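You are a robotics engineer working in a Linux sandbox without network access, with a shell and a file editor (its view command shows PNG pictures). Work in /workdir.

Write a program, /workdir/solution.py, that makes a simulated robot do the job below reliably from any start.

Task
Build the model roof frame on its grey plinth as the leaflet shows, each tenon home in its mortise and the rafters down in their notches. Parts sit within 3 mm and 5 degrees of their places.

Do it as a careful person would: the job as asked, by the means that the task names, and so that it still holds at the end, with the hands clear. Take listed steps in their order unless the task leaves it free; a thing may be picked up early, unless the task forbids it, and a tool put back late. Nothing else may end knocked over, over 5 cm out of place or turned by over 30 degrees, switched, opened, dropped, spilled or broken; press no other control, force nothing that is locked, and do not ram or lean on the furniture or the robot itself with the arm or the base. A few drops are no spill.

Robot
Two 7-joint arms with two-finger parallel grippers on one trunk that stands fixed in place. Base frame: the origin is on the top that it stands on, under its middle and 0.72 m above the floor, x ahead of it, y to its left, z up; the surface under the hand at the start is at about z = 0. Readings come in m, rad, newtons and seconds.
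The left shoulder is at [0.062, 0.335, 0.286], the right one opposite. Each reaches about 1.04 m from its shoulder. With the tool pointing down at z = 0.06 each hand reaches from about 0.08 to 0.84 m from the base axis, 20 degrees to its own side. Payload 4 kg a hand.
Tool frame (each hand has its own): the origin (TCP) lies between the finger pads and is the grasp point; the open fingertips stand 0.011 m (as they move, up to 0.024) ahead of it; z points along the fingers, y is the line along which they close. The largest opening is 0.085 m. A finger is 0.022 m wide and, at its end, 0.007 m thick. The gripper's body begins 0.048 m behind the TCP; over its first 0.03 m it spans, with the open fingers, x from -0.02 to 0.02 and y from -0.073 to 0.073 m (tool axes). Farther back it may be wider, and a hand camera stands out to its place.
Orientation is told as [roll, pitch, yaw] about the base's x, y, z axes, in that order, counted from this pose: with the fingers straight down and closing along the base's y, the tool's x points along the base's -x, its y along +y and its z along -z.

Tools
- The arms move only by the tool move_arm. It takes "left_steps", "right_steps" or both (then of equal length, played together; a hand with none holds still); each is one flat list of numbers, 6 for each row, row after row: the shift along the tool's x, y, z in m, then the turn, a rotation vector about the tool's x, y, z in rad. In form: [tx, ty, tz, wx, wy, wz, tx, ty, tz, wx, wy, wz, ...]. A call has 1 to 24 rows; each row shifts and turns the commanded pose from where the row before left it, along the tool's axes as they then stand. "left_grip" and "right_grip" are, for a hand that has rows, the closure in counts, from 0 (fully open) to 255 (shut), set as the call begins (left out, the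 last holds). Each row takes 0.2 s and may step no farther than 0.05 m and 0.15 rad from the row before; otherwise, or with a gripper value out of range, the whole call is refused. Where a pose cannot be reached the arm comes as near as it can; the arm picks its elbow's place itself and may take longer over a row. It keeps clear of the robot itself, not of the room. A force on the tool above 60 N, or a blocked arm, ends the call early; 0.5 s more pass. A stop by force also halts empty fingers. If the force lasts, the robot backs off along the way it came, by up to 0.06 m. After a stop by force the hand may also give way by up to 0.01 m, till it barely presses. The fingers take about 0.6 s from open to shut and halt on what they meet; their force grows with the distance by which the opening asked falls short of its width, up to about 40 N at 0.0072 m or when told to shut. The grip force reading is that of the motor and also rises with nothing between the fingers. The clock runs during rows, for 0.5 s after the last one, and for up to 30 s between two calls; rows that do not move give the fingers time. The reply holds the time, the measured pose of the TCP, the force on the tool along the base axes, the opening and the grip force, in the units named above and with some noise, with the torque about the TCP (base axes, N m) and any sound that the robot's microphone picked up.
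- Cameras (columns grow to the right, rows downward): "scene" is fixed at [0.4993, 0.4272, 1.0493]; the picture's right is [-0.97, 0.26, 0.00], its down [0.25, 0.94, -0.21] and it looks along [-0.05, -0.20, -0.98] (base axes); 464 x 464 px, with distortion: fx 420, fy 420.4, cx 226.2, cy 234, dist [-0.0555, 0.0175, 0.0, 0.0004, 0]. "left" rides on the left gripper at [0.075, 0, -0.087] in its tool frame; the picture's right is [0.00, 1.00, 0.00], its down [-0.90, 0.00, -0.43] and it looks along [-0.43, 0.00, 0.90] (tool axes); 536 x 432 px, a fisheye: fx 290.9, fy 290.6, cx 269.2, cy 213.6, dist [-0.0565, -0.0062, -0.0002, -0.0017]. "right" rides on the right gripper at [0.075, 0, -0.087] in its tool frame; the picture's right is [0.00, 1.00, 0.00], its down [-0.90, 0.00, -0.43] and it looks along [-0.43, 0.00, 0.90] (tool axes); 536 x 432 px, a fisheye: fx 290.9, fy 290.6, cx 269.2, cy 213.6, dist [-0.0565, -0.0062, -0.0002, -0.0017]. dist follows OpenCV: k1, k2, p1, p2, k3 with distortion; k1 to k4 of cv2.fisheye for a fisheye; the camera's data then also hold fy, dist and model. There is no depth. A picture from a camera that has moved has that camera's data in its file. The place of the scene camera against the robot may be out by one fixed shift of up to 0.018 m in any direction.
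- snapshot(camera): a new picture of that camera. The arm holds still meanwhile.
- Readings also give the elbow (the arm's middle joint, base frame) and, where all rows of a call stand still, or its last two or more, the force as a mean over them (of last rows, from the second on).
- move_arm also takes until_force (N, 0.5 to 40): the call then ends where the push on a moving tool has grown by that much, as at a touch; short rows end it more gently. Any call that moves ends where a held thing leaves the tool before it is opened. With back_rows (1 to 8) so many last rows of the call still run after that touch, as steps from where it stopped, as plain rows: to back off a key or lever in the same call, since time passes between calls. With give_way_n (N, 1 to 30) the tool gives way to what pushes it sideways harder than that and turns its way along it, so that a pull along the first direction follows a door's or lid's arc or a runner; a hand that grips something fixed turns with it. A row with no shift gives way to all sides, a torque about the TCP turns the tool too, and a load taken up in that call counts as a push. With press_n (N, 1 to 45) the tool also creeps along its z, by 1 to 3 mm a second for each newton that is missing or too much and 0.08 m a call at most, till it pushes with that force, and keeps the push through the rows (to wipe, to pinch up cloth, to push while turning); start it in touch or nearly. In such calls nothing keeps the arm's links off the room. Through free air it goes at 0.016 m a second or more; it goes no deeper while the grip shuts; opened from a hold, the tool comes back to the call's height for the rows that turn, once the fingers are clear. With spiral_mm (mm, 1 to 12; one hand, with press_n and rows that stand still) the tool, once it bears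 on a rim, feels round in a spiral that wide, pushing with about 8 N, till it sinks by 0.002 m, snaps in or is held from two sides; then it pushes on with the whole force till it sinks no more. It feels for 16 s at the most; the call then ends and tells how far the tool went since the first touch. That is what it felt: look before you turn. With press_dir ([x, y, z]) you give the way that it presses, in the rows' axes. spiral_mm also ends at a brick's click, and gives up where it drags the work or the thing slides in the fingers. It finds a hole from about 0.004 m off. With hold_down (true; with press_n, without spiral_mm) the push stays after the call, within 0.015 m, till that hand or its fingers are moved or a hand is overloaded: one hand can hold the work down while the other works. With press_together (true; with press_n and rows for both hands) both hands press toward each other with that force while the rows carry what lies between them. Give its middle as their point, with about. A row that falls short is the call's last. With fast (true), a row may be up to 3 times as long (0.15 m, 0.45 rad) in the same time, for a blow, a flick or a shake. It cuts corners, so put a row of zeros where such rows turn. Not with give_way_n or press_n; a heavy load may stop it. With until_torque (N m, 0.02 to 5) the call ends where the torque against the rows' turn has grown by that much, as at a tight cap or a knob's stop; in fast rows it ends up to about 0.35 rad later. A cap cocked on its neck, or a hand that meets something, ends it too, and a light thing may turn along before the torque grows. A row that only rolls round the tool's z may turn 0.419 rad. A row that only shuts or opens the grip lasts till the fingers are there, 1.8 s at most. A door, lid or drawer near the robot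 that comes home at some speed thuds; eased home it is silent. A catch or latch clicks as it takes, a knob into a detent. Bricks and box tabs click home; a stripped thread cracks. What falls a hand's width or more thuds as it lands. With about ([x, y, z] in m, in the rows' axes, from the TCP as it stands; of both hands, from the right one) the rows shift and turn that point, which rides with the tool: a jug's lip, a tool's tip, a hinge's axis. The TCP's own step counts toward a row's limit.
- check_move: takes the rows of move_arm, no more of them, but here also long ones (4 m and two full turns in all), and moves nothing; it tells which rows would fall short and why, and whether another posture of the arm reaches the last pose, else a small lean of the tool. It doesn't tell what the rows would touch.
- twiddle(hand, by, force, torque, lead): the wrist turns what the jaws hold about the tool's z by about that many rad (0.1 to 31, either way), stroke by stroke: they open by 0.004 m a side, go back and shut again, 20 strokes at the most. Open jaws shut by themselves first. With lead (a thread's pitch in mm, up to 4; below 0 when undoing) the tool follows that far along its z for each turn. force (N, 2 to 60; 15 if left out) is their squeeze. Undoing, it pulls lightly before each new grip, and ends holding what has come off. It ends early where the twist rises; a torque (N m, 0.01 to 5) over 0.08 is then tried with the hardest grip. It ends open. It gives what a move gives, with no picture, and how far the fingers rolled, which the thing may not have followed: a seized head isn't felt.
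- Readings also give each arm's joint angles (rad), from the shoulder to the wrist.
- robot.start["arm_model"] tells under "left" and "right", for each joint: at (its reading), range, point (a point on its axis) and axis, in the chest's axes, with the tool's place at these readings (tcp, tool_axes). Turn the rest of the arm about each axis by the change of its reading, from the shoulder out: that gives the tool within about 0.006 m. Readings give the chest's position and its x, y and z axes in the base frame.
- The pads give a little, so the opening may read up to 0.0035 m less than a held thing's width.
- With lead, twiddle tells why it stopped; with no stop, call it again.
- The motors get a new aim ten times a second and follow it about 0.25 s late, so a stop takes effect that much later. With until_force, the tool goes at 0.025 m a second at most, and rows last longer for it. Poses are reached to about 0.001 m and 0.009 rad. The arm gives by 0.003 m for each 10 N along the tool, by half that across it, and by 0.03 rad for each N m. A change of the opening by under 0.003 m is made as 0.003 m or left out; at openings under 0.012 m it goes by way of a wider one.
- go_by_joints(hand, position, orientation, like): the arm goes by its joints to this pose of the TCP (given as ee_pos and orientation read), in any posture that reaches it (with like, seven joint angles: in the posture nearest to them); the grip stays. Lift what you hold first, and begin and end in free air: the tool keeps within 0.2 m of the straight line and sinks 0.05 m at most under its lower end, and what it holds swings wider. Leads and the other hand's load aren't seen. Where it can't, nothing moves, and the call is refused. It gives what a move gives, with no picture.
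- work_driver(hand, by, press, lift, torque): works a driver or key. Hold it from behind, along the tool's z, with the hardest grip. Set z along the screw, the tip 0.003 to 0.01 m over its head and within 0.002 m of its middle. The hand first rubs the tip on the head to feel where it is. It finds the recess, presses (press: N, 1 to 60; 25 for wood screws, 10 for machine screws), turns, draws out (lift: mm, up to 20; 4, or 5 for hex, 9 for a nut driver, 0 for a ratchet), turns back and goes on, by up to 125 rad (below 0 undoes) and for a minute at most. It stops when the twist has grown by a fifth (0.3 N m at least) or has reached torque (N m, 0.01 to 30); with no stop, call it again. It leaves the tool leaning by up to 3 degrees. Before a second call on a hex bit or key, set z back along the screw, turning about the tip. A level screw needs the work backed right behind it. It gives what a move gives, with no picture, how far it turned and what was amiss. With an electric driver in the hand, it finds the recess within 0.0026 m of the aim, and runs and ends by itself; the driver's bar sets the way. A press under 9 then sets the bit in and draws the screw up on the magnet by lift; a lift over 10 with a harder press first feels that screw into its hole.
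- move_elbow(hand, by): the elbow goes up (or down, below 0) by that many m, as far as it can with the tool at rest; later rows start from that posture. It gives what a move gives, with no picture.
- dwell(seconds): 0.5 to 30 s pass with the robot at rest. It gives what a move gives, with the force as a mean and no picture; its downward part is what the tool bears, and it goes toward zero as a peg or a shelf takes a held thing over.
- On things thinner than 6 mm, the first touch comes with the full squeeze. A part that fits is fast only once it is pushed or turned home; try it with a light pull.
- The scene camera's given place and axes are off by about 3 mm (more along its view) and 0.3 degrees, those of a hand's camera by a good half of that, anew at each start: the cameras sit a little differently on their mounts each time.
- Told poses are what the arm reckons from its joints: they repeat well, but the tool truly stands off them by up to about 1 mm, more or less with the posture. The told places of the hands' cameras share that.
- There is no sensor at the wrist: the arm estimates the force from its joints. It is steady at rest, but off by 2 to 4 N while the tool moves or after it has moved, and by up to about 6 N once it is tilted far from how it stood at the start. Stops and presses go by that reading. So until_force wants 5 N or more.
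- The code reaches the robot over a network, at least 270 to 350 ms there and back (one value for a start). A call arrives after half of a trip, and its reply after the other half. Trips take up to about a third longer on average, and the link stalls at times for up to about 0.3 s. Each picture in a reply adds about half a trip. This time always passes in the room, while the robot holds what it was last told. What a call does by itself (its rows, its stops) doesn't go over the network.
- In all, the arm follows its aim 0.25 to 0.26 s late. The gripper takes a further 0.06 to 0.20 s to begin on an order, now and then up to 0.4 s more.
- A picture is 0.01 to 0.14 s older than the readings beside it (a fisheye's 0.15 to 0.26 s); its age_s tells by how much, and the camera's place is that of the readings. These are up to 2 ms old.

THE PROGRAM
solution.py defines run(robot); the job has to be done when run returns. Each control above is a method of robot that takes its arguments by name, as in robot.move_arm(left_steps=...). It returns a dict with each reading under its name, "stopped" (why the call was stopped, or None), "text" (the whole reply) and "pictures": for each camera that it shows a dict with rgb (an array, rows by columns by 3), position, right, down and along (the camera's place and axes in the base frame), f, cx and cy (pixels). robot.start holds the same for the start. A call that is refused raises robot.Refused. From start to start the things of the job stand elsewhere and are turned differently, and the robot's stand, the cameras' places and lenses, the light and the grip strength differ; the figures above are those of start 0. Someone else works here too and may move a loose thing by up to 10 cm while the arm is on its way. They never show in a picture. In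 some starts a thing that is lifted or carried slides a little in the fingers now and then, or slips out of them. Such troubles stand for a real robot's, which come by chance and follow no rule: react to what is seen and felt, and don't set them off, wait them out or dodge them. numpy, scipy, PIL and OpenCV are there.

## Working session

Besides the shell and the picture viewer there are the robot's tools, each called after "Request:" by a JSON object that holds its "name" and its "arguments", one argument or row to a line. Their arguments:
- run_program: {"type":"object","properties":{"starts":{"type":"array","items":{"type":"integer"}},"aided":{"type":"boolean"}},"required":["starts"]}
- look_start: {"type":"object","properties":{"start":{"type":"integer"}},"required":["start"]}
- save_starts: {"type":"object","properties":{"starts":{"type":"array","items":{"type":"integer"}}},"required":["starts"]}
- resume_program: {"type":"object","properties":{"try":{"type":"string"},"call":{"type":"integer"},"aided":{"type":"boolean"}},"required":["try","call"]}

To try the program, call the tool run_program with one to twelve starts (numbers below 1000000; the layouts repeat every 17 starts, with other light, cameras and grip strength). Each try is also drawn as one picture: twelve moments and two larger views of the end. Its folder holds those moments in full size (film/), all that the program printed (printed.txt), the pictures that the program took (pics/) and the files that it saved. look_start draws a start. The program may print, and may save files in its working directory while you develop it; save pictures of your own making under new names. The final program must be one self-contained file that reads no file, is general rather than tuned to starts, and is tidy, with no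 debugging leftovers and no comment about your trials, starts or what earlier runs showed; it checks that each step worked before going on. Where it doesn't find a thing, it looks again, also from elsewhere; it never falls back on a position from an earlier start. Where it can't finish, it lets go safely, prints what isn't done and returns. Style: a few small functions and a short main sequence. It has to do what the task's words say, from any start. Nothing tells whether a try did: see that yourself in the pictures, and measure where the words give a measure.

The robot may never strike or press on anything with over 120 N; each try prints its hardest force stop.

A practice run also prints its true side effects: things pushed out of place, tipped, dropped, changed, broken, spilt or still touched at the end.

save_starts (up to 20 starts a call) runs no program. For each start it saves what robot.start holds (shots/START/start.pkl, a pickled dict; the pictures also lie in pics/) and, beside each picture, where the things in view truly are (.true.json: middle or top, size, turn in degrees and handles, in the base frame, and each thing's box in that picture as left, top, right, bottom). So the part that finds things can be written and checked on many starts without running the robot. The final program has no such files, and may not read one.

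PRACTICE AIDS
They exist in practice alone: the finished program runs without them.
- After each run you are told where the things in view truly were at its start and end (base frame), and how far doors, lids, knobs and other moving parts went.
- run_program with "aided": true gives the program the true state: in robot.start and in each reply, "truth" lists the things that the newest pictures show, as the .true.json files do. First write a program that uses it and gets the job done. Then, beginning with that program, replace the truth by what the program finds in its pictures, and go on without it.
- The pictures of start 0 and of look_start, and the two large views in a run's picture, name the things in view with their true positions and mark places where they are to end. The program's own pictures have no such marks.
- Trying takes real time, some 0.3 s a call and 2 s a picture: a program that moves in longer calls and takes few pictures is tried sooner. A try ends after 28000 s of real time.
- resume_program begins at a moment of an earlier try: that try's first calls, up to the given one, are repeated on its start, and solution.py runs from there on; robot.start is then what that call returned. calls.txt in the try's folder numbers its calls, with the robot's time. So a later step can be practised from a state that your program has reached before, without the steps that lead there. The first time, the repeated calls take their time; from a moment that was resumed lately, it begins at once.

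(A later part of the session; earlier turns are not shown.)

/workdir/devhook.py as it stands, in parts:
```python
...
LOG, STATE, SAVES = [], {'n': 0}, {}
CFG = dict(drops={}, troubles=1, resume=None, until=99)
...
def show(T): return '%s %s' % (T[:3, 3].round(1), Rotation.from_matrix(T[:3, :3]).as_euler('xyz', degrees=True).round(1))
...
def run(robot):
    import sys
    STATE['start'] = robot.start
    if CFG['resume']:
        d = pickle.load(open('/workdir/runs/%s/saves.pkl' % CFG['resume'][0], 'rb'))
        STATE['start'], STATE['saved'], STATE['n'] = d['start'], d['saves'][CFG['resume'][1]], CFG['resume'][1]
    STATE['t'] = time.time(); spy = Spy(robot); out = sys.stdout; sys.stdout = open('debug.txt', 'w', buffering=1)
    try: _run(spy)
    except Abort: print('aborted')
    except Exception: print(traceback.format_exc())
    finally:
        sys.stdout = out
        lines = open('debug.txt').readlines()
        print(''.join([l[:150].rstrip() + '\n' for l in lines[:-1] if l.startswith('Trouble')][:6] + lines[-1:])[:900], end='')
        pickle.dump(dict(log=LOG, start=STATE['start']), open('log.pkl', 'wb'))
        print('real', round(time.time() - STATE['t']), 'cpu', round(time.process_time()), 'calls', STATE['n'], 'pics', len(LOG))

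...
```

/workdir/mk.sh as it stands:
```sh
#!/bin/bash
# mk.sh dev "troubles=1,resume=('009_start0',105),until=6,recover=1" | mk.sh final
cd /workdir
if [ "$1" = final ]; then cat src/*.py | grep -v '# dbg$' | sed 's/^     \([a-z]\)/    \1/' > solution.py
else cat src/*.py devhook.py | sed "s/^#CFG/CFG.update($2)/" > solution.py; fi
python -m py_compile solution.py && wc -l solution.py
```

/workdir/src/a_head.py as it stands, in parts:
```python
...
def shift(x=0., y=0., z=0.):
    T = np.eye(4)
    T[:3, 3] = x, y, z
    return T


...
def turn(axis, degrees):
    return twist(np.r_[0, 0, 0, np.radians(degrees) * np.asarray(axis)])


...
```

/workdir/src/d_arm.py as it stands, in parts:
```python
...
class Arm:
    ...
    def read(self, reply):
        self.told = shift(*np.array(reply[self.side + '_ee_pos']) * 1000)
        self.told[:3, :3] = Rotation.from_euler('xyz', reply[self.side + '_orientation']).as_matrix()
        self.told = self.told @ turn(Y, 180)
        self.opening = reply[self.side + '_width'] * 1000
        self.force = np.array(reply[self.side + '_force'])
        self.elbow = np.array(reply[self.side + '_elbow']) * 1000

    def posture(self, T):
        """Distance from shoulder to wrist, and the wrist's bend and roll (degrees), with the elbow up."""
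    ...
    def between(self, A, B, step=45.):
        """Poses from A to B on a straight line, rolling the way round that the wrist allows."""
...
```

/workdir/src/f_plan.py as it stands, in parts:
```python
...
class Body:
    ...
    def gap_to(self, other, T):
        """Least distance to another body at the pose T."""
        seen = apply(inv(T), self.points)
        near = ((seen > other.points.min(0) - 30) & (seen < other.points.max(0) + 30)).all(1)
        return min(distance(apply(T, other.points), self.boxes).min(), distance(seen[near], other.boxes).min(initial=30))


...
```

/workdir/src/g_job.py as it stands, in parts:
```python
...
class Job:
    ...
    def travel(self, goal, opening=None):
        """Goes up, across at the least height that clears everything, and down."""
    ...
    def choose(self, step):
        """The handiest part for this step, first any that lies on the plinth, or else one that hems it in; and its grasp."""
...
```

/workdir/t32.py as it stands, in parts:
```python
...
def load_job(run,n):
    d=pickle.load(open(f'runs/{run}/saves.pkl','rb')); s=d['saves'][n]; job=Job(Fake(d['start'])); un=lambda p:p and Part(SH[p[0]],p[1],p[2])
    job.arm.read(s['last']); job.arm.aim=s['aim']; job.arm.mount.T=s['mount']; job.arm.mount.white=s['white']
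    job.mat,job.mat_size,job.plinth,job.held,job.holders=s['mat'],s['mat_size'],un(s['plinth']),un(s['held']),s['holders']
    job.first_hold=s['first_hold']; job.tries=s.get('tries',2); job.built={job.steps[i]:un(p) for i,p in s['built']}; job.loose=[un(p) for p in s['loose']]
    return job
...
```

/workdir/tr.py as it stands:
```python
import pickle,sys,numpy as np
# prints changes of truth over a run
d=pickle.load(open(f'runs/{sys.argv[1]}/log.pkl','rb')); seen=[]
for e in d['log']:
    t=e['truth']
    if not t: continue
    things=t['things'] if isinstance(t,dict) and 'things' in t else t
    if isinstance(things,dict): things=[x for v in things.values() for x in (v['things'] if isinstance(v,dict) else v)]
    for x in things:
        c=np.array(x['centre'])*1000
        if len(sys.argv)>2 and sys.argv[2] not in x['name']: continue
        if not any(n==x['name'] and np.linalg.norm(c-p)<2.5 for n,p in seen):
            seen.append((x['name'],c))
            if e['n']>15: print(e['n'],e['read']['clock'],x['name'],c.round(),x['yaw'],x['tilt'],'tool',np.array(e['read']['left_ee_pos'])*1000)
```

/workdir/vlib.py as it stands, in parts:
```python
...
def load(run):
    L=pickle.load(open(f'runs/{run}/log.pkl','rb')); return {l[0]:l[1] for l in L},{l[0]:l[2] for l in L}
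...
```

```bash
cd /workdir; grep -v seated runs/019_start21/debug.txt | cut -c1-200; python tr.py 019_start21 long
```

```text
    feel 49 [0.54 0.54 0.44 0.47] [-0.03  0.01 -0.04 -0.    0.01  0.01]
survey 66 1 r0.83(303,155,66,t0) r0.82(256,157,66,t0) r0.81(210,160,66,t0) r0.74(164,162,66,t0) n0.92(703,239,17,t2) n0.90(740,187,17,t1) n0.87(887,150,7,t2) t0.91(587,327,17,t1) t0.84(420,371,8,t90) 
    feel 69 [0.43 0.39 0.39 0.42] [ 1.44 -0.16 -1.21  0.01 -1.04 -0.04]
  elbow 27.37522095171073 [-17.  29. -58.  83.  25.  82.  42.]
  elbow 9.475220951710753 [ -7.  23. -37.  83.  14.  78.  52.] [-0.04 -0.82 -0.04  0.04  0.11 -0.09]
survey 87 1 r0.85(257,158,67,t0) r0.84(211,160,67,t0) r0.82(303,155,67,t0) r0.80(165,162,67,t0) l0.82(190,290,67,t1) l0.71(238,288,67,t1) n0.93(703,239,16,t1) n0.92(740,187,16,t1) n0.90(887,149,7,t1) 
STEP 1 long post call 87 clock 197.8 real 237
    feel 88 [0.45 0.4  0.4  0.45] [ 1.68 -0.03 -1.37  0.06 -1.1  -0.02]
  destination 87.6 [362.6 313.4  64.5] [ 0.   0.  86.9] hold [ 0.5  0.  31.3] [0.  0.1 0. ]
    feel 90 [0.43 0.38 0.38 0.43] [ 0.83 -0.1  -0.33  0.06 -0.09 -0.03]
  down [-0.13  0.15 38.57 -0.29  0.03 -0.06] [ 1.1  0.3 -0.5]
  lies [362.6 313.4  64.5] [ 0.   0.  86.9]
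STEP 1 long post call 93 clock 237.4 real 318
  pick [362.6 313.4  64.5] [ 0.   0.  86.9] cost 0.0 [-0.   0.  30.5] [ 0. -0.  0.] 18 12
  hover 0.79 [-0.19  1.22  0.32 -0.1   0.37 -0.45]
  gripped 18.1 [ 0.09 -0.02  0.18  0.22 -0.04 -0.07] [0.1 0.4 1.9]
    feel 100 [0.71 0.6  0.6  0.6 ] [-0.34 -0.32  2.9  -0.19  0.79 -0.03]
  destination 0.0 [568.6 115.9  76.4] [-0.  -0.  87.2] hold [ 0.4 -0.3 27.8] [0.2 0.8 0. ]
    102 [ 1.47 -0.66 14.23] F [0.1 0.7 0.4] err [ 0.37 -0.41 -0.53] view [-0.1  -0.28  0.55] 0.85
    104 [ 0.32 -0.12 -5.02] F [-0.3 -0.3  0.6] err [ 0.03 -0.13 -0.02] view [ 0.07 -0.29  0.58] 0.85
    106 [ 0.64 -0.05 -9.29] F [-0.8  1.5  5.6] err [ 0.04 -0.2  -3.08] view [ 0.26 -0.63  0.61] 0.81
STEP 2 long post call 109 clock 263.4 real 387
  pick [238.3 288.4  67.2] [-0.   0.6 -4.9] cost 4.0 [ 6.2 -0.  29.4] [  0. -20. 180.] 18 12
  hover 0.73 [ 0.27  0.22  0.19  0.07 -0.01  1.32]
  gripped 18.1 [-0.08  0.61  0.35 -0.45 -0.17 -0.05] [ 0.6 -0.6  0.8]
    feel 116 [0.81 0.66 0.66 0.81] [ 1.2   0.05  0.14  0.82 -0.81 -0.38]
  destination 0.0 [404.2 234.1  76.4] [ 0.  -0.  -2.8] hold [ 7.4 -0.1 29.2] [  -1.   -20.6 -179.6]
Trouble: emulated slip at [0.4118, 0.2336, 0.1382]
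STEP 2 long post call 119 clock 284.1 real 424
    feel 122 [0.75 0.36 0.4  0.34] [ -7.97  -0.42 -16.7   -0.76   1.12   0.32]
survey 139 2 r0.83(256,158,67,t0) r0.82(302,155,67,t0) r0.80(210,160,67,t0) r0.74(164,162,67,t0) n0.92(740,187,16,t1) n0.87(887,150,7,t1) n0.84(702,239,16,t0) t0.91(586,327,16,t0) t0.79(420,371,8,t89)
STEP 2 long post call 139 clock 316.8 real 530
    feel 140 [0.46 0.44 0.44 0.46] [-0.9  -0.26 -0.29 -0.12  0.81 -0.01]
  destination 87.6 [362.6 313.4  64.5] [  0.    0.  -93.1] hold [ 6.4 -0.  29.7] [  0.  -19.8 180. ]
    feel 142 [0.51 0.4  0.4  0.38] [ -6.97  -0.28 -16.24  -0.14   0.42   0.01]
  down [-0.56  0.64 22.39  0.22  0.06  0.03] [0.9 0.3 1.7]
  lies [362.6 313.4  64.5] [  0.    0.  -93.1]
STEP 2 long post call 145 clock 362.9 real 597
  pick [362.6 313.4  64.5] [  0.    0.  -93.1] cost 0.0 [-0.   0.  30.5] [ 0. -0.  0.] 18 12
  hover 0.77 [-1.25  0.86 -0.24 -0.12  0.24  0.34]
  gripped 18.1 [ 0.13  0.26 -0.16  0.17  0.12  0.04] [1.  0.8 2. ]
    feel 153 [0.71 0.65 0.65 0.71] [-1.58 -0.47  2.58 -0.58  0.45 -0.01]
  destination 0.0 [404.  234.2  76.6] [ 0.1 -0.1 87.2] hold [ 1.7 -0.5 27.8] [0.6 0.3 0. ]
    156 [-0.92  0.08 13.05] F [0.4 0.1 0.8] err [0.1  0.06 0.48] view [-0.11  0.36  0.18] 0.93
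    158 [-0.2   0.1  -5.04] F [ 0.7 -0.1  0.9] err [ 0.02 -0.18  0.29] view [-0.33  0.18  0.35] 0.96
    160 [ 0.04  0.14 -9.34] F [-1.1  1.6  8. ] err [-0.34  0.19 -2.66] view [-0.05  0.2   0.37] 0.96
STEP 3 long post call 163 clock 399.0 real 665
  pick [189.9 290.5  66.6] [ -0.2  -0.3 179.3] cost 6.0 [-9.   0.  28.1] [  0. -30.   0.] 18 12
  hover 0.80 [-0.03 -0.    0.31  0.16 -0.26 -0.89]
  gripped 18.1 [ 0.16 -0.05  0.5   0.42 -0.12  0.03] [ 0.8 -0.4  1.2]
    feel 170 [0.73 0.64 0.64 0.73] [ 1.1  -0.47  0.4  -0.66 -0.9   0.31]
  destination 0.0 [398.6 124.3  76.4] [ 0.1 -0.1 87.2] hold [-9.9 -0.5 27.7] [  0.9 -30.8  -0.4]
    feel 172 [0.82 0.82 0.65 0.82] [-0.51 -0.08  1.42 -0.03  0.13 -0.04]
    172 [-0.14  0.44 14.17] F [ 0.6  0.  -0.7] err [-0.44  0.08  0.5 ] view [0.3  0.14 0.46] 0.85
    174 [-0.09  0.26 -4.94] F [-0.5  0.6  1. ] err [ 0.06 -0.1   0.26] view [0.12 0.28 0.64] 0.87
    176 [ 0.01  0.09 -9.82] F [-1.3  0.5  6.8] err [-1.35 -0.11 -1.6 ] view [0.01 0.26 0.56] 0.86
STEP 4 tie beam call 179 clock 429.0 real 732
aborted
49 107.8 long model post [574. 226.  76.] 178.0 0 tool [289.1 334.4 152.2]
49 107.8 long model post [239. 288.  67.] 177.0 0 tool [289.1 334.4 152.2]
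49 107.8 long model post [191. 291.  67.] 177.0 0 tool [289.1 334.4 152.2]
49 107.8 long model post [289. 334.  82.] 175.0 0 tool [289.1 334.4 152.2]
52 112.0 long model post [364. 361. 232.] 177.0 0 tool [364.  360.5 302.1]
54 114.2 long model post [273. 250. 233.] 177.0 0 tool [272.3 250.3 302.7]
56 116.6 long model post [488. 249. 233.] 177.0 0 tool [488.4 249.6 302.7]
58 119.0 long model post [676. 218. 233.] 177.0 0 tool [676.3 218.6 303.1]
60 124.6 long model post [656. 210. 233.] 7.0 0 tool [655.4 210.1 303.6]
62 127.7 long model post [457. 240. 233.] 7.0 0 tool [456.8 239.5 303.4]
64 131.1 long model post [310. 288. 233.] 87.0 0 tool [310.3 288.  303.7]
66 134.4 long model post [314. 198. 232.] 132.0 0 tool [313.8 198.2 302.8]
69 166.9 long model post [313. 198. 247.] 132.0 0 tool [313.5 198.2 317.8]
72 173.3 long model post [385. 311. 233.] 177.0 0 tool [384.6 310.4 303.1]
74 175.5 long model post [294. 199. 233.] 177.0 0 tool [293.6 198.7 303.3]
76 177.9 long model post [509. 198. 233.] 177.0 0 tool [509.6 197.2 302.8]
78 180.4 long model post [689. 170. 233.] 177.0 0 tool [689.1 169.8 302.8]
80 186.1 long model post [678. 159. 233.] 7.0 0 tool [678.  158.6 303.8]
82 189.3 long model post [480. 189. 233.] 7.0 0 tool [479.8 189.2 303.8]
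85 194.6 long model post [332. 238. 233.] 87.0 0 tool [332.5 238.2 303.4]
87 197.8 long model post [336. 148. 232.] 132.0 0 tool [336.3 147.7 302.5]
90 229.2 long model post [363. 315.  85.] -3.0 0 tool [362.5 314.5 154.7]
95 240.9 long model post [362. 314.  65.] -3.0 0 tool [362.6 313.2 145.3]
100 248.0 long model post [361. 315.  89.] -3.0 1 tool [360.9 313.7 120.1]
102 253.5 long model post [570. 116.  98.] -3.0 1 tool [569.5 115.7 129. ]
104 256.4 long model post [569. 117.  79.] -2.0 0 tool [568.8 116.1 110.3]
106 258.9 long model post [569. 117.  76.] -2.0 0 tool [568.8 115.9 106.4]
116 276.8 long model post [239. 288.  91.] 177.0 1 tool [245.4 288.1 121.6]
122 286.1 long model post [405. 235. 100.] 178.0 3 tool [411.6 233.8 151.9]
125 294.1 long model post [405. 374. 246.] -93.0 18 tool [404.5 361.8 296.5]
127 296.4 long model post [313. 263. 246.] -92.0 18 tool [312.4 250.8 297. ]
129 299.4 long model post [528. 262. 246.] -93.0 18 tool [527.5 250.1 297.4]
131 301.9 long model post [704. 234. 247.] -93.0 18 tool [703.8 222.1 297.6]
133 307.5 long model post [697. 200. 247.] 97.0 18 tool [695.6 211.7 297.4]
135 310.1 long model post [498. 230. 247.] 97.0 18 tool [496.7 241.9 297.7]
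137 313.6 long model post [362. 290. 246.] 177.0 18 tool [349.8 290.5 296.7]
139 316.8 long model post [364. 208. 246.] -138.0 18 tool [354.9 199.9 297.1]
142 355.4 long model post [364. 314. 102.] 87.0 2 tool [362.9 307.9 153.9]
148 372.1 long model post [364. 316.  65.] 87.0 0 tool [362.3 313.9 144.7]
153 379.2 long model post [364. 316.  90.] 87.0 0 tool [363.5 314.8 120.2]
158 392.2 long model post [405. 235.  80.] -92.0 1 tool [405.2 235.7 109.6]
160 394.7 long model post [405. 235.  76.] -93.0 0 tool [404.6 235.9 105.3]
170 411.7 long model post [191. 291.  91.] 178.0 1 tool [199.4 290.1 119.6]
172 419.2 long model post [399. 124. 100.] 87.0 1 tool [398.6 115.4 127.8]
174 422.2 long model post [399. 125.  81.] 87.0 0 tool [399.1 115.7 108.8]
176 424.7 long model post [400. 125.  76.] 87.0 0 tool [399.2 115.7 103.8]
```

View /workdir/runs/019_start21/film.png

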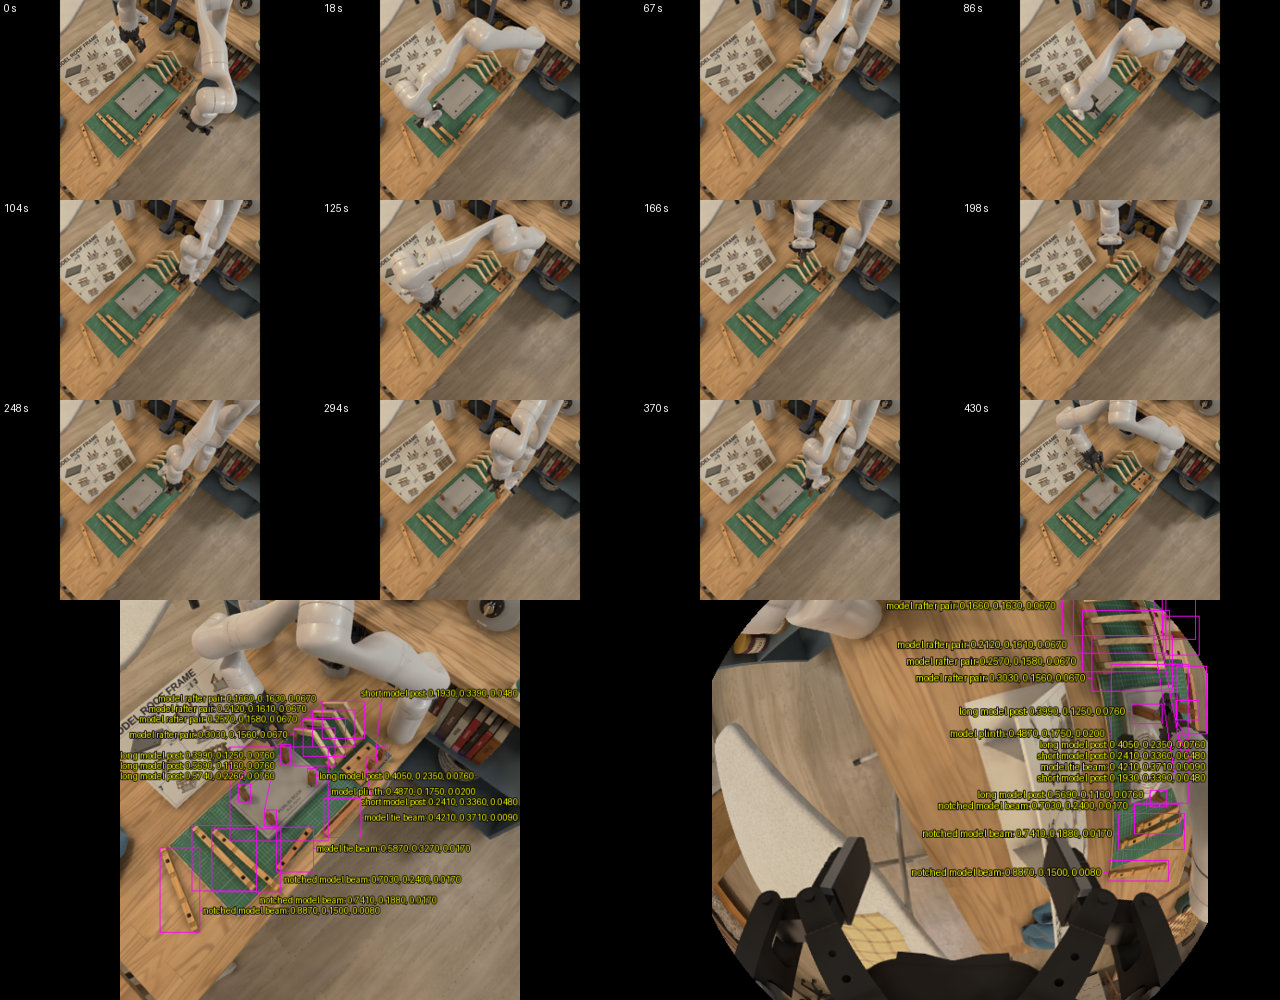

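```bash
cd /workdir; python - <<'EOF'
s=open('devhook.py').read()
s=s.replace('''    STATE['t'] = time.time(); spy''','''    if CFG.get('random'):
        rng = np.random.default_rng(int(abs(STATE['start']['pictures']['scene']['position'][0]) * 1e6) + CFG.get('seed', 0))
        CFG['drops'] = {int(rng.choice(group)): int(rng.integers(3, 18)) for group in CFG['random']}
        print('drops', CFG['drops'])
    STATE['t'] = time.time(); spy''')
open('devhook.py','w').write(s)
EOF
./mk.sh dev "troubles=10,random=[(1,2,3),(4,5,6,7,10),(8,9),(11,12,13,14)]"
```

```text
1548 solution.py
```

Request:
{"name": "run_program", "arguments": {
  "starts": [38,40],
  "aided": true
}}

```text
start 38: the program ran to its end; ended at 1055 s after 486 calls; force stops 0; side effects: none; picture: runs/020_start38/film.png
truly, at the start (base frame, m): model plinth middle [0.487, 0.175, 0.02], turned 177.0 degrees; long model post middle [0.287, 0.286, 0.067], turned 177.0 degrees; long model post middle [0.239, 0.288, 0.067], turned 177.0 degrees; long model post middle [0.191, 0.291, 0.067], turned 177.0 degrees; long model post middle [0.289, 0.334, 0.067], turned 177.0 degrees; model tie beam middle [0.587, 0.327, 0.017], turned -86.0 degrees; short model post middle [0.241, 0.336, 0.048], turned 177.0 degrees; model tie beam middle [0.421, 0.371, 0.009], turned -93.0 degrees; short model post middle [0.193, 0.339, 0.048], turned 177.0 degrees; notched model beam middle [0.703, 0.24, 0.017], turned 90.0 degrees; notched model beam middle [0.74, 0.188, 0.017], turned -93.0 degrees; notched model beam middle [0.887, 0.15, 0.008], turned 68.0 degrees; model rafter pair middle [0.303, 0.156, 0.067], turned 177.0 degrees; model rafter pair middle [0.257, 0.158, 0.067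], turned 177.0 degrees; model rafter pair middle [0.212, 0.161, 0.067], turned 177.0 degrees; model rafter pair middle [0.166, 0.163, 0.067], turned 177.0 degrees
truly, at the end (base frame, m): model plinth middle [0.487, 0.175, 0.02], turned 177.0 degrees; long model post middle [0.575, 0.226, 0.076], turned 177.0 degrees; long model post middle [0.569, 0.116, 0.076], turned 177.0 degrees; long model post middle [0.399, 0.124, 0.076], turned 177.0 degrees; long model post middle [0.405, 0.234, 0.076], turned 177.0 degrees; model tie beam middle [0.402, 0.179, 0.109], turned 177.0 degrees; short model post middle [0.572, 0.171, 0.143], turned 177.0 degrees; model tie beam middle [0.572, 0.171, 0.109], turned 177.0 degrees; short model post middle [0.402, 0.179, 0.143], turned -3.0 degrees; notched model beam middle [0.485, 0.12, 0.125], turned 177.0 degrees; notched model beam middle [0.49, 0.23, 0.125], turned -3.0 degrees; notched model beam middle [0.487, 0.175, 0.177], turned 177.0 degrees; model rafter pair middle [0.599, 0.169, 0.151], turned -3.0 degrees; model rafter pair middle [0.527, 0.173, 0.151], turned 178.0 degrees; model rafter pair middle [0.447, 0.177, 0.151], turned 177.0 degrees; model rafter pair middle [0.375, 0.179, 0.151], turned 177.0 degrees
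drops {1: 8, 10: 7, 9: 8, 11: 4}
Trouble: emulated slip at [0.3966, 0.2519, 0.138]
Trouble: emulated slip at [0.2375, 0.3114, 0.2229]
Trouble: emulated slip at [0.8133, 0.1681, 0.0557]
Trouble: emulated slip at [0.3029, 0.1517, 0.1541]
The frame is built.
real 2015 cpu 328 calls 486 pics 181

start 40: the program ran to its end; ended at 1164 s after 499 calls; force stops 1, the hardest at 80 N; side effects: none; picture: runs/020_start40/film.png
truly, at the start (base frame, m): model plinth middle [0.53, 0.185, 0.02], turned 180.0 degrees; long model post middle [0.325, 0.286, 0.067], turned 180.0 degrees; long model post middle [0.277, 0.286, 0.067], turned 180.0 degrees; long model post middle [0.229, 0.286, 0.067], turned 180.0 degrees; long model post middle [0.325, 0.334, 0.067], turned 180.0 degrees; model tie beam middle [0.62, 0.322, 0.017], turned -90.0 degrees; short model post middle [0.277, 0.334, 0.048], turned 180.0 degrees; model tie beam middle [0.546, 0.384, 0.009], turned -178.0 degrees; short model post middle [0.229, 0.334, 0.048], turned 180.0 degrees; notched model beam middle [0.714, 0.156, 0.017], turned 80.0 degrees; notched model beam middle [0.783, 0.21, 0.017], turned -90.0 degrees; notched model beam middle [0.856, 0.169, 0.017], turned -82.0 degrees; model rafter pair middle [0.348, 0.157, 0.067], turned 180.0 degrees; model rafter pair middle [0.302, 0.157, 0.067], turned 180.0 degrees; model rafter pair middle [0.256, 0.157, 0.067], turned 180.0 degrees; model rafter pair middle [0.21, 0.157, 0.067], turned 180.0 degrees
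truly, at the end (base frame, m): model plinth middle [0.753, 0.181, 0.02], turned 178.0 degrees; long model post middle [0.835, 0.233, 0.076], turned 178.0 degrees; long model post middle [0.707, 0.242, 0.04], turned 41.0 degrees; long model post middle [0.703, 0.133, 0.04], turned 61.0 degrees; long model post middle [0.834, 0.123, 0.076], turned 179.0 degrees; model tie beam middle [0.743, 0.185, 0.04], turned -86.0 degrees; short model post middle [0.829, 0.178, 0.144], turned -90.0 degrees; model tie beam middle [0.832, 0.178, 0.11], turned -180.0 degrees; short model post middle [0.779, 0.183, 0.04], turned -86.0 degrees; notched model beam middle [0.933, 0.023, 0.008], turned 10.0 degrees; notched model beam middle [0.746, 0.236, 0.111], turned 178.0 degrees; notched model beam middle [0.913, 0.173, 0.009], turned -90.0 degrees; model rafter pair middle [0.348, 0.157, 0.067], turned 180.0 degrees; model rafter pair middle [0.302, 0.157, 0.067], turned 180.0 degrees; model rafter pair middle [0.256, 0.157, 0.067], turned 180.0 degrees; model rafter pair middle [0.21, 0.157, 0.067], turned 180.0 degrees
drops {1: 14, 6: 12, 9: 10, 11: 9}
Trouble: emulated slip at [0.6192, 0.1309, 0.1297]
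Trouble: the tie beam is not where it was seen
Trouble: emulated slip at [0.6272, 0.1593, 0.1815]
Trouble: emulated slip at [0.3443, 0.2605, 0.2242]
Trouble: stopped in row 7 (left hand): the held thing left the tool; the commanded pose is now the measured one
Trouble: stopped in row 20 (left hand): the force on the tool passed its limit at 80 N (the readings are from after the stop); the commanded pose is n
aborted
real 2622 cpu 1077 calls 499 pics 196
```

```bash
cd /workdir; grep -v -E '^  seated|^    [0-9]+ \[' runs/020_start40/debug.txt | cut -c1-210 | sed -n '40,150p'
```

```text
STEP 4 tie beam call 120 clock 273.5 real 508
  pick [545.6 384.6   9.4] [-91.2   0.3   0.9] cost 0.0 [  0.  -27.5   0. ] [-90.   0. 180.] 16 12
  hover 0.94 [-0.19  0.64 -0.02  0.04  0.1  -0.11]
  gripped 16.1 [-0.08 -0.09 -0.13  0.09  0.02  0.25] [0.  1.3 0.4]
    feel 127 [0.88 0.61 0.61 0.88] [-0.65 -0.36  1.02 -0.08 -0.19 -0.31]
  destination 10.6 [448.  308.   20.9] [-40.   0. 180.] hold [ -0.6 -26.4   0.4] [ -89.9    0.3 -179.8]
    feel 130 [0.91 0.9  0.89 0.67] [ 0.46  0.06 -1.05  0.01  0.26  0.16]
  down [-0.48  0.18 -0.85 -0.03  0.21 -0.04] [-2.9  1.5  0.8]
  lies [448.  315.2  17. ] [  0.   0. 180.]
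STEP 4 tie beam call 133 clock 302.2 real 551
  pick [448.  315.2  17. ] [  0.   0. 180.] cost 6.2 [-25.   0.  21.] [  0. -15.   0.] 18 12
  hover 0.74 [ -0.8  -15.1   -0.09  90.01  -0.14  -0.29]
Trouble: the tie beam is not where it was seen
STEP 4 tie beam call 136 clock 312.2 real 567
survey 154 4 r0.82(348,157,67,t0) r0.81(302,157,67,t0) r0.77(210,157,67,t0) r0.73(256,157,67,t0) n0.94(714,156,16,t0) n0.89(856,169,17,t1) n0.87(783,210,17,t0) t0.87(620,322,17,t1) t0.86(447,317,16,t0) s0.75(22
STEP 4 tie beam call 154 clock 346.3 real 633
  pick [447.8 317.9  16.9] [ 0.   0.1 -0.2] cost 2.9 [ 0.   1.  18.5] [  3.  -0. 180.] 19 5.5
  hover 0.98 [ 0.03 -0.12 -0.58 -0.35  0.02 -0.09]
  gripped 18.0 [-0.74  0.41  0.19  0.01  0.2   0.  ] [-0.9  0.6 -0.2]
    feel 161 [0.87 0.62 0.62 0.87] [-0.84 -0.29  1.34 -0.04  0.24 -0.05]
  destination 0.0 [615.4 185.8 108.9] [ 0.   0.  90.1] hold [-0.1  0.3 17.4] [   0.    0. -180.]
  carriers ['0.76/223', '0.75/186']
  mouths [ 0.22 -0.19 -0.04 -0.21]
STEP 5 tie beam call 176 clock 415.5 real 746
  pick [620.3 322.7  17.1] [  0.8   0.2 180. ] cost 6.2 [-25.   0.  21.] [  0. -15.   0.] 18 12
  hover 0.98 [ 0.66  0.7  -0.51 -0.03 -0.24 -0.05]
  gripped 18.0 [-0.13  0.03 -0.03  0.14 -0.   -0.19] [-0.5 -0.3  0.3]
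    feel 183 [0.92 0.91 0.91 0.92] [-0.1  -0.38  0.93 -0.25  0.01 -0.16]
  destination 0.0 [445.4 185.6 109. ] [ 0.   0.  90.1] hold [-24.7  -0.4  20.1] [  0.2 -15.    0.2]
  elbow 33.17799178372002 [ -3.  38. -49.  91.  40.  78.  34.]
  elbow 7.177991783720017 [ 10.  31. -25.  92.  27.  71.  45.] [ 0.38 -0.05  0.19 -0.04 -0.13 -0.19]
  carriers ['0.73/197', '0.82/201']
  mouths [ 0.03  0.08 -0.04  0.42]
STEP 6 notched beam call 199 clock 460.8 real 842
  pick [714.7 156.7  17. ] [-0.4  0.  79.9] cost -0.1 [-0.  0. 19.] [ 0. -0.  0.] 18 12
  hover 0.97 [-0.44  0.53  0.21 -0.31 -0.26 -0.09]
  gripped 18.0 [ 0.34 -0.04 -0.59 -0.3   0.18  0.05] [ 0.   0.5 -0.6]
  destination 0.0 [530.5 130.7 125. ] [   0.    -0.  -179.9] hold [ 0.1 -0.3 18.5] [ 0. -0. -0.]
Trouble: emulated slip at [0.6272, 0.1593, 0.1815]
STEP 6 notched beam call 209 clock 481.4 real 873
survey 228 6 r0.83(348,157,67,t0) r0.74(256,157,67,t0) r0.71(210,157,67,t0) r0.70(302,157,67,t0) n0.89(783,210,17,t0) n0.85(856,169,17,t0) n0.79(696,214,18,t90) s0.77(229,333,48,t1) s0.68(277,334,48,t0)
STEP 6 notched beam call 228 clock 513.7 real 947
  pick [696.1 214.3  18.2] [89.8  0.  88.4] cost 0.0 [ 0.  27.5 -0. ] [ 90.   0. 180.] 16 5.5
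  hover 0.94 [-0.79  0.26 -0.   -0.57  0.02 -0.21]
  gripped 16.1 [-0.37  0.44 -0.5  -0.07  0.02  0.2 ] [ 0.6 -0.2  0.1]
  destination 6.5 [588.  322.   20.9] [40.  0.  0.] hold [ 0.3 27.1 -0.2] [  90.    -0.2 -179.8]
    feel 237 [0.82 0.42 0.3  0.82] [-0.12 -0.1  -3.45  0.04 -0.16  0.03]
  down [ 0.06 -0.07  0.18 -0.3  -0.04 -0.08] [-3.2  0.7  2.7]
  lies [588.  329.2  17. ] [0. 0. 0.]
STEP 6 notched beam call 240 clock 567.5 real 1013
  pick [588.  329.2  17. ] [0. 0. 0.] cost 2.4 [-32.  -0.  19.] [  0.  -0. 180.] 18 12
  hover 0.97 [ 0.36 -0.    0.17 -0.18  0.21  0.25]
  gripped 18.0 [ 0.12  0.13 -0.39 -0.29  0.02  0.25] [ 0.8 -0.1  0.9]
  destination 0.0 [530.5 131.  125.2] [-0.2 -0.1  0.1] hold [-32.    0.1  18.7] [   0.2    0.1 -179.7]
  carriers ['0.81/161', '0.00/0']
  mouths [ 0.07 -0.18  0.22 -0.19]
STEP 7 notched beam call 262 clock 605.6 real 1092
  pick [783.7 210.8  17.5] [-0.5 -0.  90. ] cost 2.9 [ 0.   1.  18.5] [  3.  -0. 180.] 19 12
  hover 0.92 [-0.71  0.27  0.07  0.35  0.19  0.09]
  gripped 18.0 [-0.33  0.56 -0.69  0.09 -0.17  0.16] [1.4 0.6 0.1]
    feel 269 [0.84 0.82 0.82 0.84] [ 0.4  -0.31  0.99 -0.   -0.09 -0.05]
  destination 0.0 [530.4 241.  124.8] [-0.2 -0.1  0.1] hold [ 0.7  0.3 16.8] [   0.     0.1 -179.9]
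  carriers ['0.92/77', '0.72/97']
  mouths [ 0.1   0.05  0.23 -0.36]
STEP 8 short post call 284 clock 650.5 real 1175
  pick [277.2 334.1  48.6] [ 0.2  0.1 -0.9] cost 4.0 [ 6.2 -0.  30.9] [  0. -20. 180.] 18 12
  hover 0.78 [ 0.05  0.07 -0.54  0.08 -0.01  0.63]
  gripped 18.0 [-0.38 -0.36  0.39 -0.02 -0.05 -0.  ] [-0.9 -0.3  1.1]
  destination 0.0 [615.4 186.2 143.1] [-0.1  0.2 90.1] hold [ 6.3  0.2 31.5] [  -0.2  -19.8 -179.9]
  mouths [ 0.09 -0.04]
    feel 295 [0.61 0.44 0.57 0.56] [ 0.18  0.05  0.45  0.03 -1.29 -0.08]
    feel 297 [0.57 0.55 0.57 0.56] [-0.32 -0.01  0.1  -0.02  0.68  0.02]
    feel 299 [0.68 0.68 0.64 0.66] [ 0.48 -0.   -0.25 -0.01 -1.02  0.  ]
STEP 9 short post call 302 clock 683.2 real 1250
  pick [229.4 333.9  48.5] [ 0.1  0.7 -0.2] cost 4.0 [ 6.2 -0.  30.9] [  0. -20. 180.] 18 12
  hover 0.82 [-0.2   0.31 -0.5   0.08 -0.02  0.09]
  gripped 18.0 [ 0.07 -0.82  0.13  0.09  0.15 -0.02] [0.1 0.1 0.8]
    feel 309 [0.66 0.58 0.58 0.66] [ 1.38 -0.48 -0.9  -0.57 -1.11  0.23]
  destination 0.0 [445.4 186.  142.9] [-0.2 -0.1  0.1] hold [ 7.7  0.5 31.4] [  0.7 -21.3 179.7]
  mouths [-0.19  0.08]
Trouble: emulated slip at [0.3443, 0.2605, 0.2242]
STEP 9 short post call 312 clock 703.6 real 1280
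survey 331 9 r0.85(302,156,66,t0) r0.84(348,157,66,t0) r0.82(256,157,66,t0) r0.76(210,156,66,t0) n0.86(856,170,16,t1) s0.72(335,255,46,t14)
STEP 9 short post call 331 clock 732.8 real 1346
  pick [335.6 255.5  46.8] [ -6.1 -12.5  90.9] cost 0.0 [-0.  0. 32.] [ 0. -0.  0.] 18 12
  hover 0.66 [-0.35  0.04 -0.6  -0.12 -0.1   0.07]
  gripped 18.0 [-0.49  0.07 -0.02 -0.    0.09 -0.16] [ 1.4 -0.4  0.2]
    feel 338 [0.63 0.63 0.63 0.61] [ 0.17 -0.55  0.11 -0.6  -0.03  0.06]
  destination 0.0 [445.2 185.3 143.2] [ 0.  -0.2 90.1] hold [-0.7 -0.6 31.9] [ 0.6 -0.1 -0.1]
  mouths [-0.02  0.42]
    feel 340 [0.55 0.53 0.52 0.52] [-0.32  0.05  0.53 -0.06  2.29 -0.01]
    feel 342 [0.77 0.61 0.55 0.76] [ 1.12  0.01 -0.12  0.05 -1.8   0.05]
STEP 10 notched beam call 347 clock 791.3 real 1447
  pick [856.9 170.1  16.5] [-0.6 -0.  98.1] cost 14.0 [-0.  -4.4 23.4] [ 0. 20. 90.] 67 5.5
  hover 0.81 [-0.58  0.51  1.23 -0.89  0.06  0.19]
  gripped 66.69999999999999 [ 0.74  0.17 -0.34 -0.   -0.2   0.16] [0.7 0.  0.7]
  destination 37.1 [688. 322.  17.] [ 0.  0. -0.] hold [ 0.  -3.5 22.5] [-0.  20.7 90.1]
  !! 355 815.3 ['heard: thud', 'stopped in row 7 (left hand): the held thing left the tool; the commanded pose is now the measured one'] [ 10.  63. -16.  21.  21.  78. -17.] 0.0 [0.8322, 0.1856, 0.2195]
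Trouble: stopped in row 7 (left hand): the held thing left the tool; the commanded pose is now the measured one
STEP 10 notched beam call 355 clock 815.3 real 1488
survey 374 10 r0.86(348,156,66,t0) r0.79(256,156,66,t0) r0.78(302,156,66,t0) r0.77(211,157,67,t0) n0.83(842,172,17,t0)
STEP 10 notched beam call 374 clock 847.2 real 1537
  pick [842.8 172.3  17.2] [ 0.2  0.1 99.1] cost 14.8 [ 6.2  3.5 22.2] [-9.3 14.8 -2.4] 20 12
  !! 375 868.8 ['heard: thud', 'stops so far: 1, the hardest at 80 N', 'stopped in row 20 (left hand): the force on the tool passed its limit at 80 N (the readings are from after the stop); the commanded pose i
Trouble: stopped in row 20 (left hand): the force on the tool passed its limit at 80 N (the readings are from after the stop); the commanded pose is now the measured one
STEP 10 notched beam call 375 clock 868.8 real 1565
survey 393 0 r0.81(348,156,66,t0) r0.77(302,156,66,t0) r0.74(256,157,67,t0) r0.72(211,157,68,t0) l0.71(703,133,40,t91) n0.88(746,236,111,t11) t0.85(742,185,41,t90) s0.73(779,184,41,t88) l0.73(707,242,41,t91) n0
  elbow 23.766390709389157 [  3.  60. -38.  43.  32.  86.  53.]
  elbow 7.666390709389134 [  7.  57. -22.  43.  18.  83.  58.] [ 3.17  3.18  8.5  -0.69 -0.17  0.36]
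Trouble: the plinth is not in view
STEP 0 long post call 411 clock 960.4 real 1889
```

View /workdir/runs/020_start40/film.png

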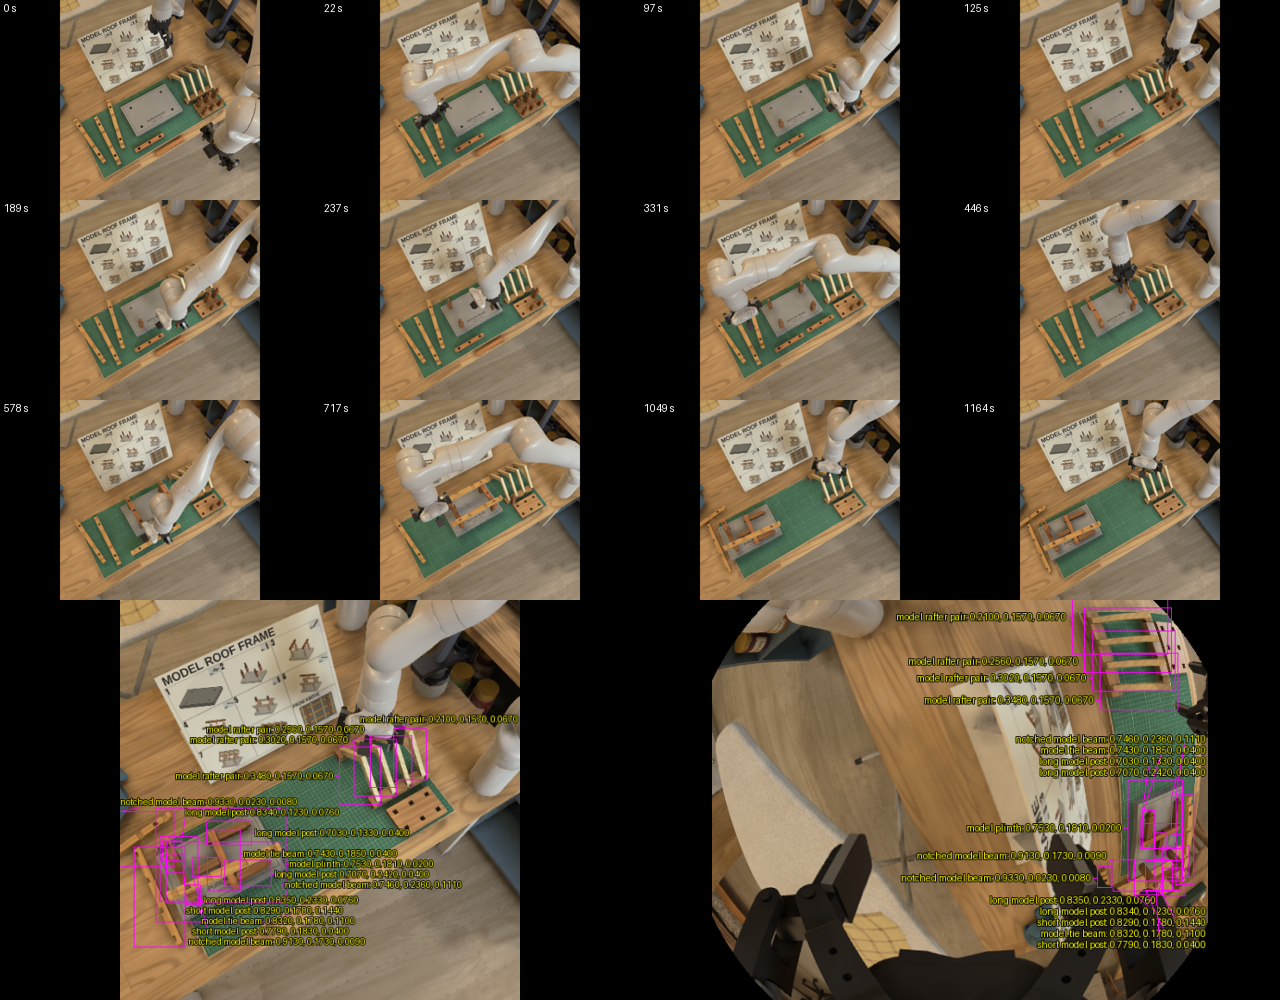

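```bash
cd /workdir; grep '!! 375' runs/020_start40/debug.txt | cut -c200-500; sed -n '372,378p' runs/020_start40/calls.txt | cut -c1-300; cat > t38.py <<'EOF'
from t32 import *
job=load_job('020_start40',374); step=job.steps[10]
d=pickle.load(open('runs/020_start40/saves.pkl','rb')); print(np.degrees(d['saves'][374]['last']['left_joint angles']).round(), d['saves'][374]['last']['left_elbow'])
print(np.degrees(d['saves'][375]['last']['left_joint angles']).round(), d['saves'][375]['last']['left_elbow'],d['saves'][375]['last']['left_ee_pos'])
part,(cost,reach,hold,width,slack)=job.choose(step)
print(show(part.T),cost,show(reach@turn(Y,180)))
arm=job.arm; arm.raise_elbow=lambda:None
def mv(*goals,opening=None,step=45.,**o):
    poses=[arm.aim]
    for g in goals: poses+=arm.between(poses[-1],g,step)
    room,hand=job.room(),job.hand()
    for i,T in enumerate(poses): print(i,show(T@turn(Y,180)),np.round(arm.posture(T)),'%.1f'%room.gap_to(hand,T))
arm.move=mv
job.travel(part.T@reach@shift(0,0,-50),opening=width+slack)
print([ (p.shape.name,p.T[:3,3].round()) for p in job.parts])
EOF
python t38.py
```

```text
nded pose is now the measured one'] [  0.  68. -33.  21.  18.  80.  68.] 0.0293 [0.817, 0.1942, 0.1782]
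372 844.3 s snapshot
373 847.2 s move_arm
374 847.5 s snapshot
375 868.8 s move_arm
376 869.9 s move_arm
377 872.1 s move_arm
378 877.3 s move_arm
[ 21.  14.  -8. 103.   2.  63. -75.] [0.1536, 0.2999, 0.695]
[  0.  68. -33.  21.  18.  80.  68.] [0.4489, 0.3359, 0.446] [0.817, 0.1942, 0.1782]
[842.79 172.29  17.24] [ 0.2   0.06 99.1 ] 14.75 [ 6.21  3.52 22.25] [-9.31 14.81 -2.4 ]
0 [393.21 153.9  244.5 ] [  -0.04   -0.04 -135.  ] [464.  63. -74.] 30.0
1 [393.21 153.9  244.5 ] [  -0.04   -0.04 -135.  ] [464.  63. -74.] 30.0
2 [393.21 153.9  244.5 ] [  -0.04   -0.04 -135.  ] [464.  63. -74.] 30.0
3 [418.65 156.02 238.78] [   0.98   -0.22 -142.48] [475.  62. -63.] 30.0
4 [444.09 158.14 233.05] [   2.04   -0.1  -149.97] [487.  61. -53.] 30.0
5 [469.53 160.26 227.33] [   3.05    0.31 -157.44] [499.  61. -43.] 30.0
6 [494.98 162.37 221.61] [   3.97    1.01 -164.9 ] [513.  60. -34.] 30.0
7 [520.42 164.49 215.88] [   4.74    1.96 -172.33] [527.  60. -24.] 30.0
8 [545.86 166.61 210.16] [   5.3     3.15 -179.75] [541.  60. -15.] 30.0
9 [571.31 168.73 204.44] [  5.6    4.52 172.84] [556.  60.  -5.] 29.8
10 [596.75 170.85 198.72] [  5.6    6.02 165.44] [572.  60.   4.] 17.0
11 [622.19 172.96 192.99] [  5.28   7.6  158.02] [588.  61.  13.] 21.4
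12 [647.64 175.08 187.27] [  4.61   9.19 150.56] [604.  62.  22.] 30.0
13 [673.08 177.2  181.55] [  3.57  10.72 143.06] [621.  63.  30.] 30.0
14 [698.52 179.32 175.82] [  2.18  12.12 135.48] [638.  64.  39.] 30.0
15 [723.96 181.43 170.1 ] [  0.44  13.33 127.83] [656.  66.  47.] 30.0
16 [749.41 183.55 164.38] [ -1.61  14.26 120.12] [674.  68.  55.] 30.0
17 [774.85 185.67 158.65] [ -3.93  14.87 112.34] [692.  71.  63.] 30.0
18 [800.29 187.79 152.93] [ -6.45  15.09 104.54] [710.  74.  70.] 30.0
19 [825.74 189.91 147.21] [-9.11 14.88 96.75] [728.  81.  77.] 30.0
20 [827.39 189.73 117.21] [-9.11 14.88 96.75] [724.  76.  78.] 30.0
21 [829.05 189.56  87.21] [-9.11 14.88 96.75] [721.  73.  79.] 30.0
22 [829.05 189.56  87.21] [-9.11 14.88 96.75] [721.  73.  79.] 30.0
[('plinth', array([531., 186.,  31.])), ('long post', array([446., 131.,  77.])), ('long post', array([446., 241.,  76.])), ('long post', array([616., 131.,  77.])), ('long post', array([616., 241.,  76.])), ('tie beam', array([616., 186., 109.])), ('tie beam', array([445., 186., 109.])), ('short post', array([446., 185., 143.])), ('short post', array([616., 186., 143.])), ('notched beam', array([531., 241., 125.])), ('notched beam', array([531., 130., 125.])), ('rafter pair', array([348., 157.,  67.])), ('rafter pair', array([257., 157.,  67.])), ('rafter pair', array([302., 157.,  67.])), ('rafter pair', array([211., 157.,  68.])), ('notched beam', array([843., 172.,  17.]))]
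```

```bash
cd /workdir; grep -h -A3 -E 'pick .* 67 (12|5.5)$' runs/01[4-9]*/debug.txt runs/020*/debug.txt | grep -E 'pick|!!|feel|dest' | cut -c1-150; cat t36.py; cat t9.py
```

```text
  pick [904.3 193.6   8.6] [  0.    0.2 109.3] cost 16.0 [-0.  -0.8 23.9] [ 0. 30. 90.] 67 5.5
  destination 40.3 [576. 314.  17.] [0. 0. 0.] hold [ 0.1 -1.1 24. ] [ 0.  30.4 90.1]
  pick [922.1 138.6  15.8] [ 9.6  2.2 74.1] cost 18.0 [ 0.   2.8 23.7] [-0. 40. 90.] 67 5.5
    feel 257 [0.98 0.98 0.94 0.91] [-0.66 -0.08 -0.82  0.28  0.21  0.03]
  pick [907.9 235.7   7.8] [-0.6 -0.2 82.6] cost 15.0 [-0.  -2.6 23.7] [ 0. 25. 90.] 67 5.5
  destination 38.1 [670. 318.  17.] [0. 0. 0.] hold [ 0.1 -2.3 23.4] [ 0.3 24.5 89.8]
  pick [847.4 177.4  11.8] [ 4.   1.2 63.9] cost 14.0 [-0.  -4.4 23.4] [ 0. 20. 90.] 67 5.5
  !! 210 395.7 ['left hand out of reach, approached as far as the arm can: row 1 (row 1: joint 4 at its end (1 is at the shoulder); short by 0.011 m a
  pick [845.3 177.6  14.5] [ 4.2  2.6 63.3] cost 15.0 [-0.  -2.6 23.7] [ 0. 25. 90.] 67 5.5
    feel 236 [0.89 0.89 0.89 0.86] [-0.02 -0.11  0.88 -0.01 -0.53 -0.03]
  pick [863.9 224.2  17.4] [-0.5 -0.  89.2] cost 14.0 [-0.  -4.4 23.4] [ 0. 20. 90.] 67 5.5
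    feel 276 [0.83 0.82 0.82 0.83] [-0.52 -0.06 -0.1   0.27  1.39 -0.07]
  pick [886.4 150.4   8.2] [ 0.5 -0.2 68.8] cost 15.0 [-0.  -2.6 23.7] [ 0. 25. 90.] 67 5.5
  pick [856.9 170.1  16.5] [-0.6 -0.  98.1] cost 14.0 [-0.  -4.4 23.4] [ 0. 20. 90.] 67 5.5
  destination 37.1 [688. 322.  17.] [ 0.  0. -0.] hold [ 0.  -3.5 22.5] [-0.  20.7 90.1]
from t31 import *
for run,ns in (('017_start52',(123,126,129)),('017_start37',(235,)),('017_start25',(208,)),('016_start35',(209,))):
    d,arm,V=load_run(run)
    for v in V:
        if not v.e['world'] or not any(abs(v.e['n']-n)<=1 for n in ns): continue
        W=world(v); arm.mount.T=v.e['mount']
        if W[-1].held: continue
        p=min(W[1:],key=lambda p:norm(p.T[:3,3]-apply(v.T,(0,0,60)))); t=time.time()
        s,T=refit(v,p,[q for q in W if q is not p])
        x=min([x for x in things(v.e) if x['name']==NAME[p.shape.name]],key=lambda x:norm(np.array(x['centre'])*1000-T[:3,3]))
        print(run,v.e['n'],show(p.T),'->%.2f'%s,show(T),np.array(x['centre'])*1000,x['tilt'],'%.1fs'%(time.time()-t))
from dev import *
import time
STATE={}
def setup(run):
    d,arm,V=load_run(run); job=Job(Fake(d['start']))
    for v in V[1:]: v.mount=job.arm.mount
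    m=find_mat(V[0]); job.mat,job.mat_size=m[0],np.array(m[1:])
    return d,job,V
SH={s.name:s for s in (PLINTH,LONG,SHORT,TIE,PURLIN,RAFTER)}
def world(v): return [Part(SH[n],T.copy(),h) for n,T,h in v.e['world']]
src=open('src/c_vision.py').read()
if __name__=='__main__':
  for run,ns in (('008_start0',(37,58,79,104,117,119,121)),('008_start2',(29,31,33,35))):
    for g in (1,1.5,2.2,3):
        d,job,V=setup(run)
        V=[v for v in V if v.e['n']<125]
        for v in V: v.rgb=(255*(v.rgb/255)**g*(1.4**(g-1))).astype(np.float32)
        job.locate_plinth(V[1:7]); P=job.plinth; out=[]
        for v in V[7:]:
            if v.e['n'] not in ns: continue
            W=world(v); old=W[0]
            for p in W[1:]:
                if not p.held: p.T=P.T@inv(old.T)@p.T
            W[0]=P
            B=[p for p in W if p.shape is LONG and (p.held or p.T[0,3]>380)]
            adjust([v],[P]+B,{v:spread(.6,.06),**{p:spread(3,2) for p in B}},W)
            out+=['%.1f'%((inv(P.T)@v.pose_of(p))[2,3]-45.5) for p in B]+['|']
        print(run,g,P.T[:3,3],deg(gap(inv(job.arm.told)@camera_pose(d['start']['pictures']['left']),job.arm.mount.T)),*out)
  d,job,V=setup('008_start0')
  for v in V[1:150:6]: print(v.e['n'],np.degrees(v.e['read']['left_joint angles']).round(),v.e['read']['left_elbow'],v.told[:3,3])
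```

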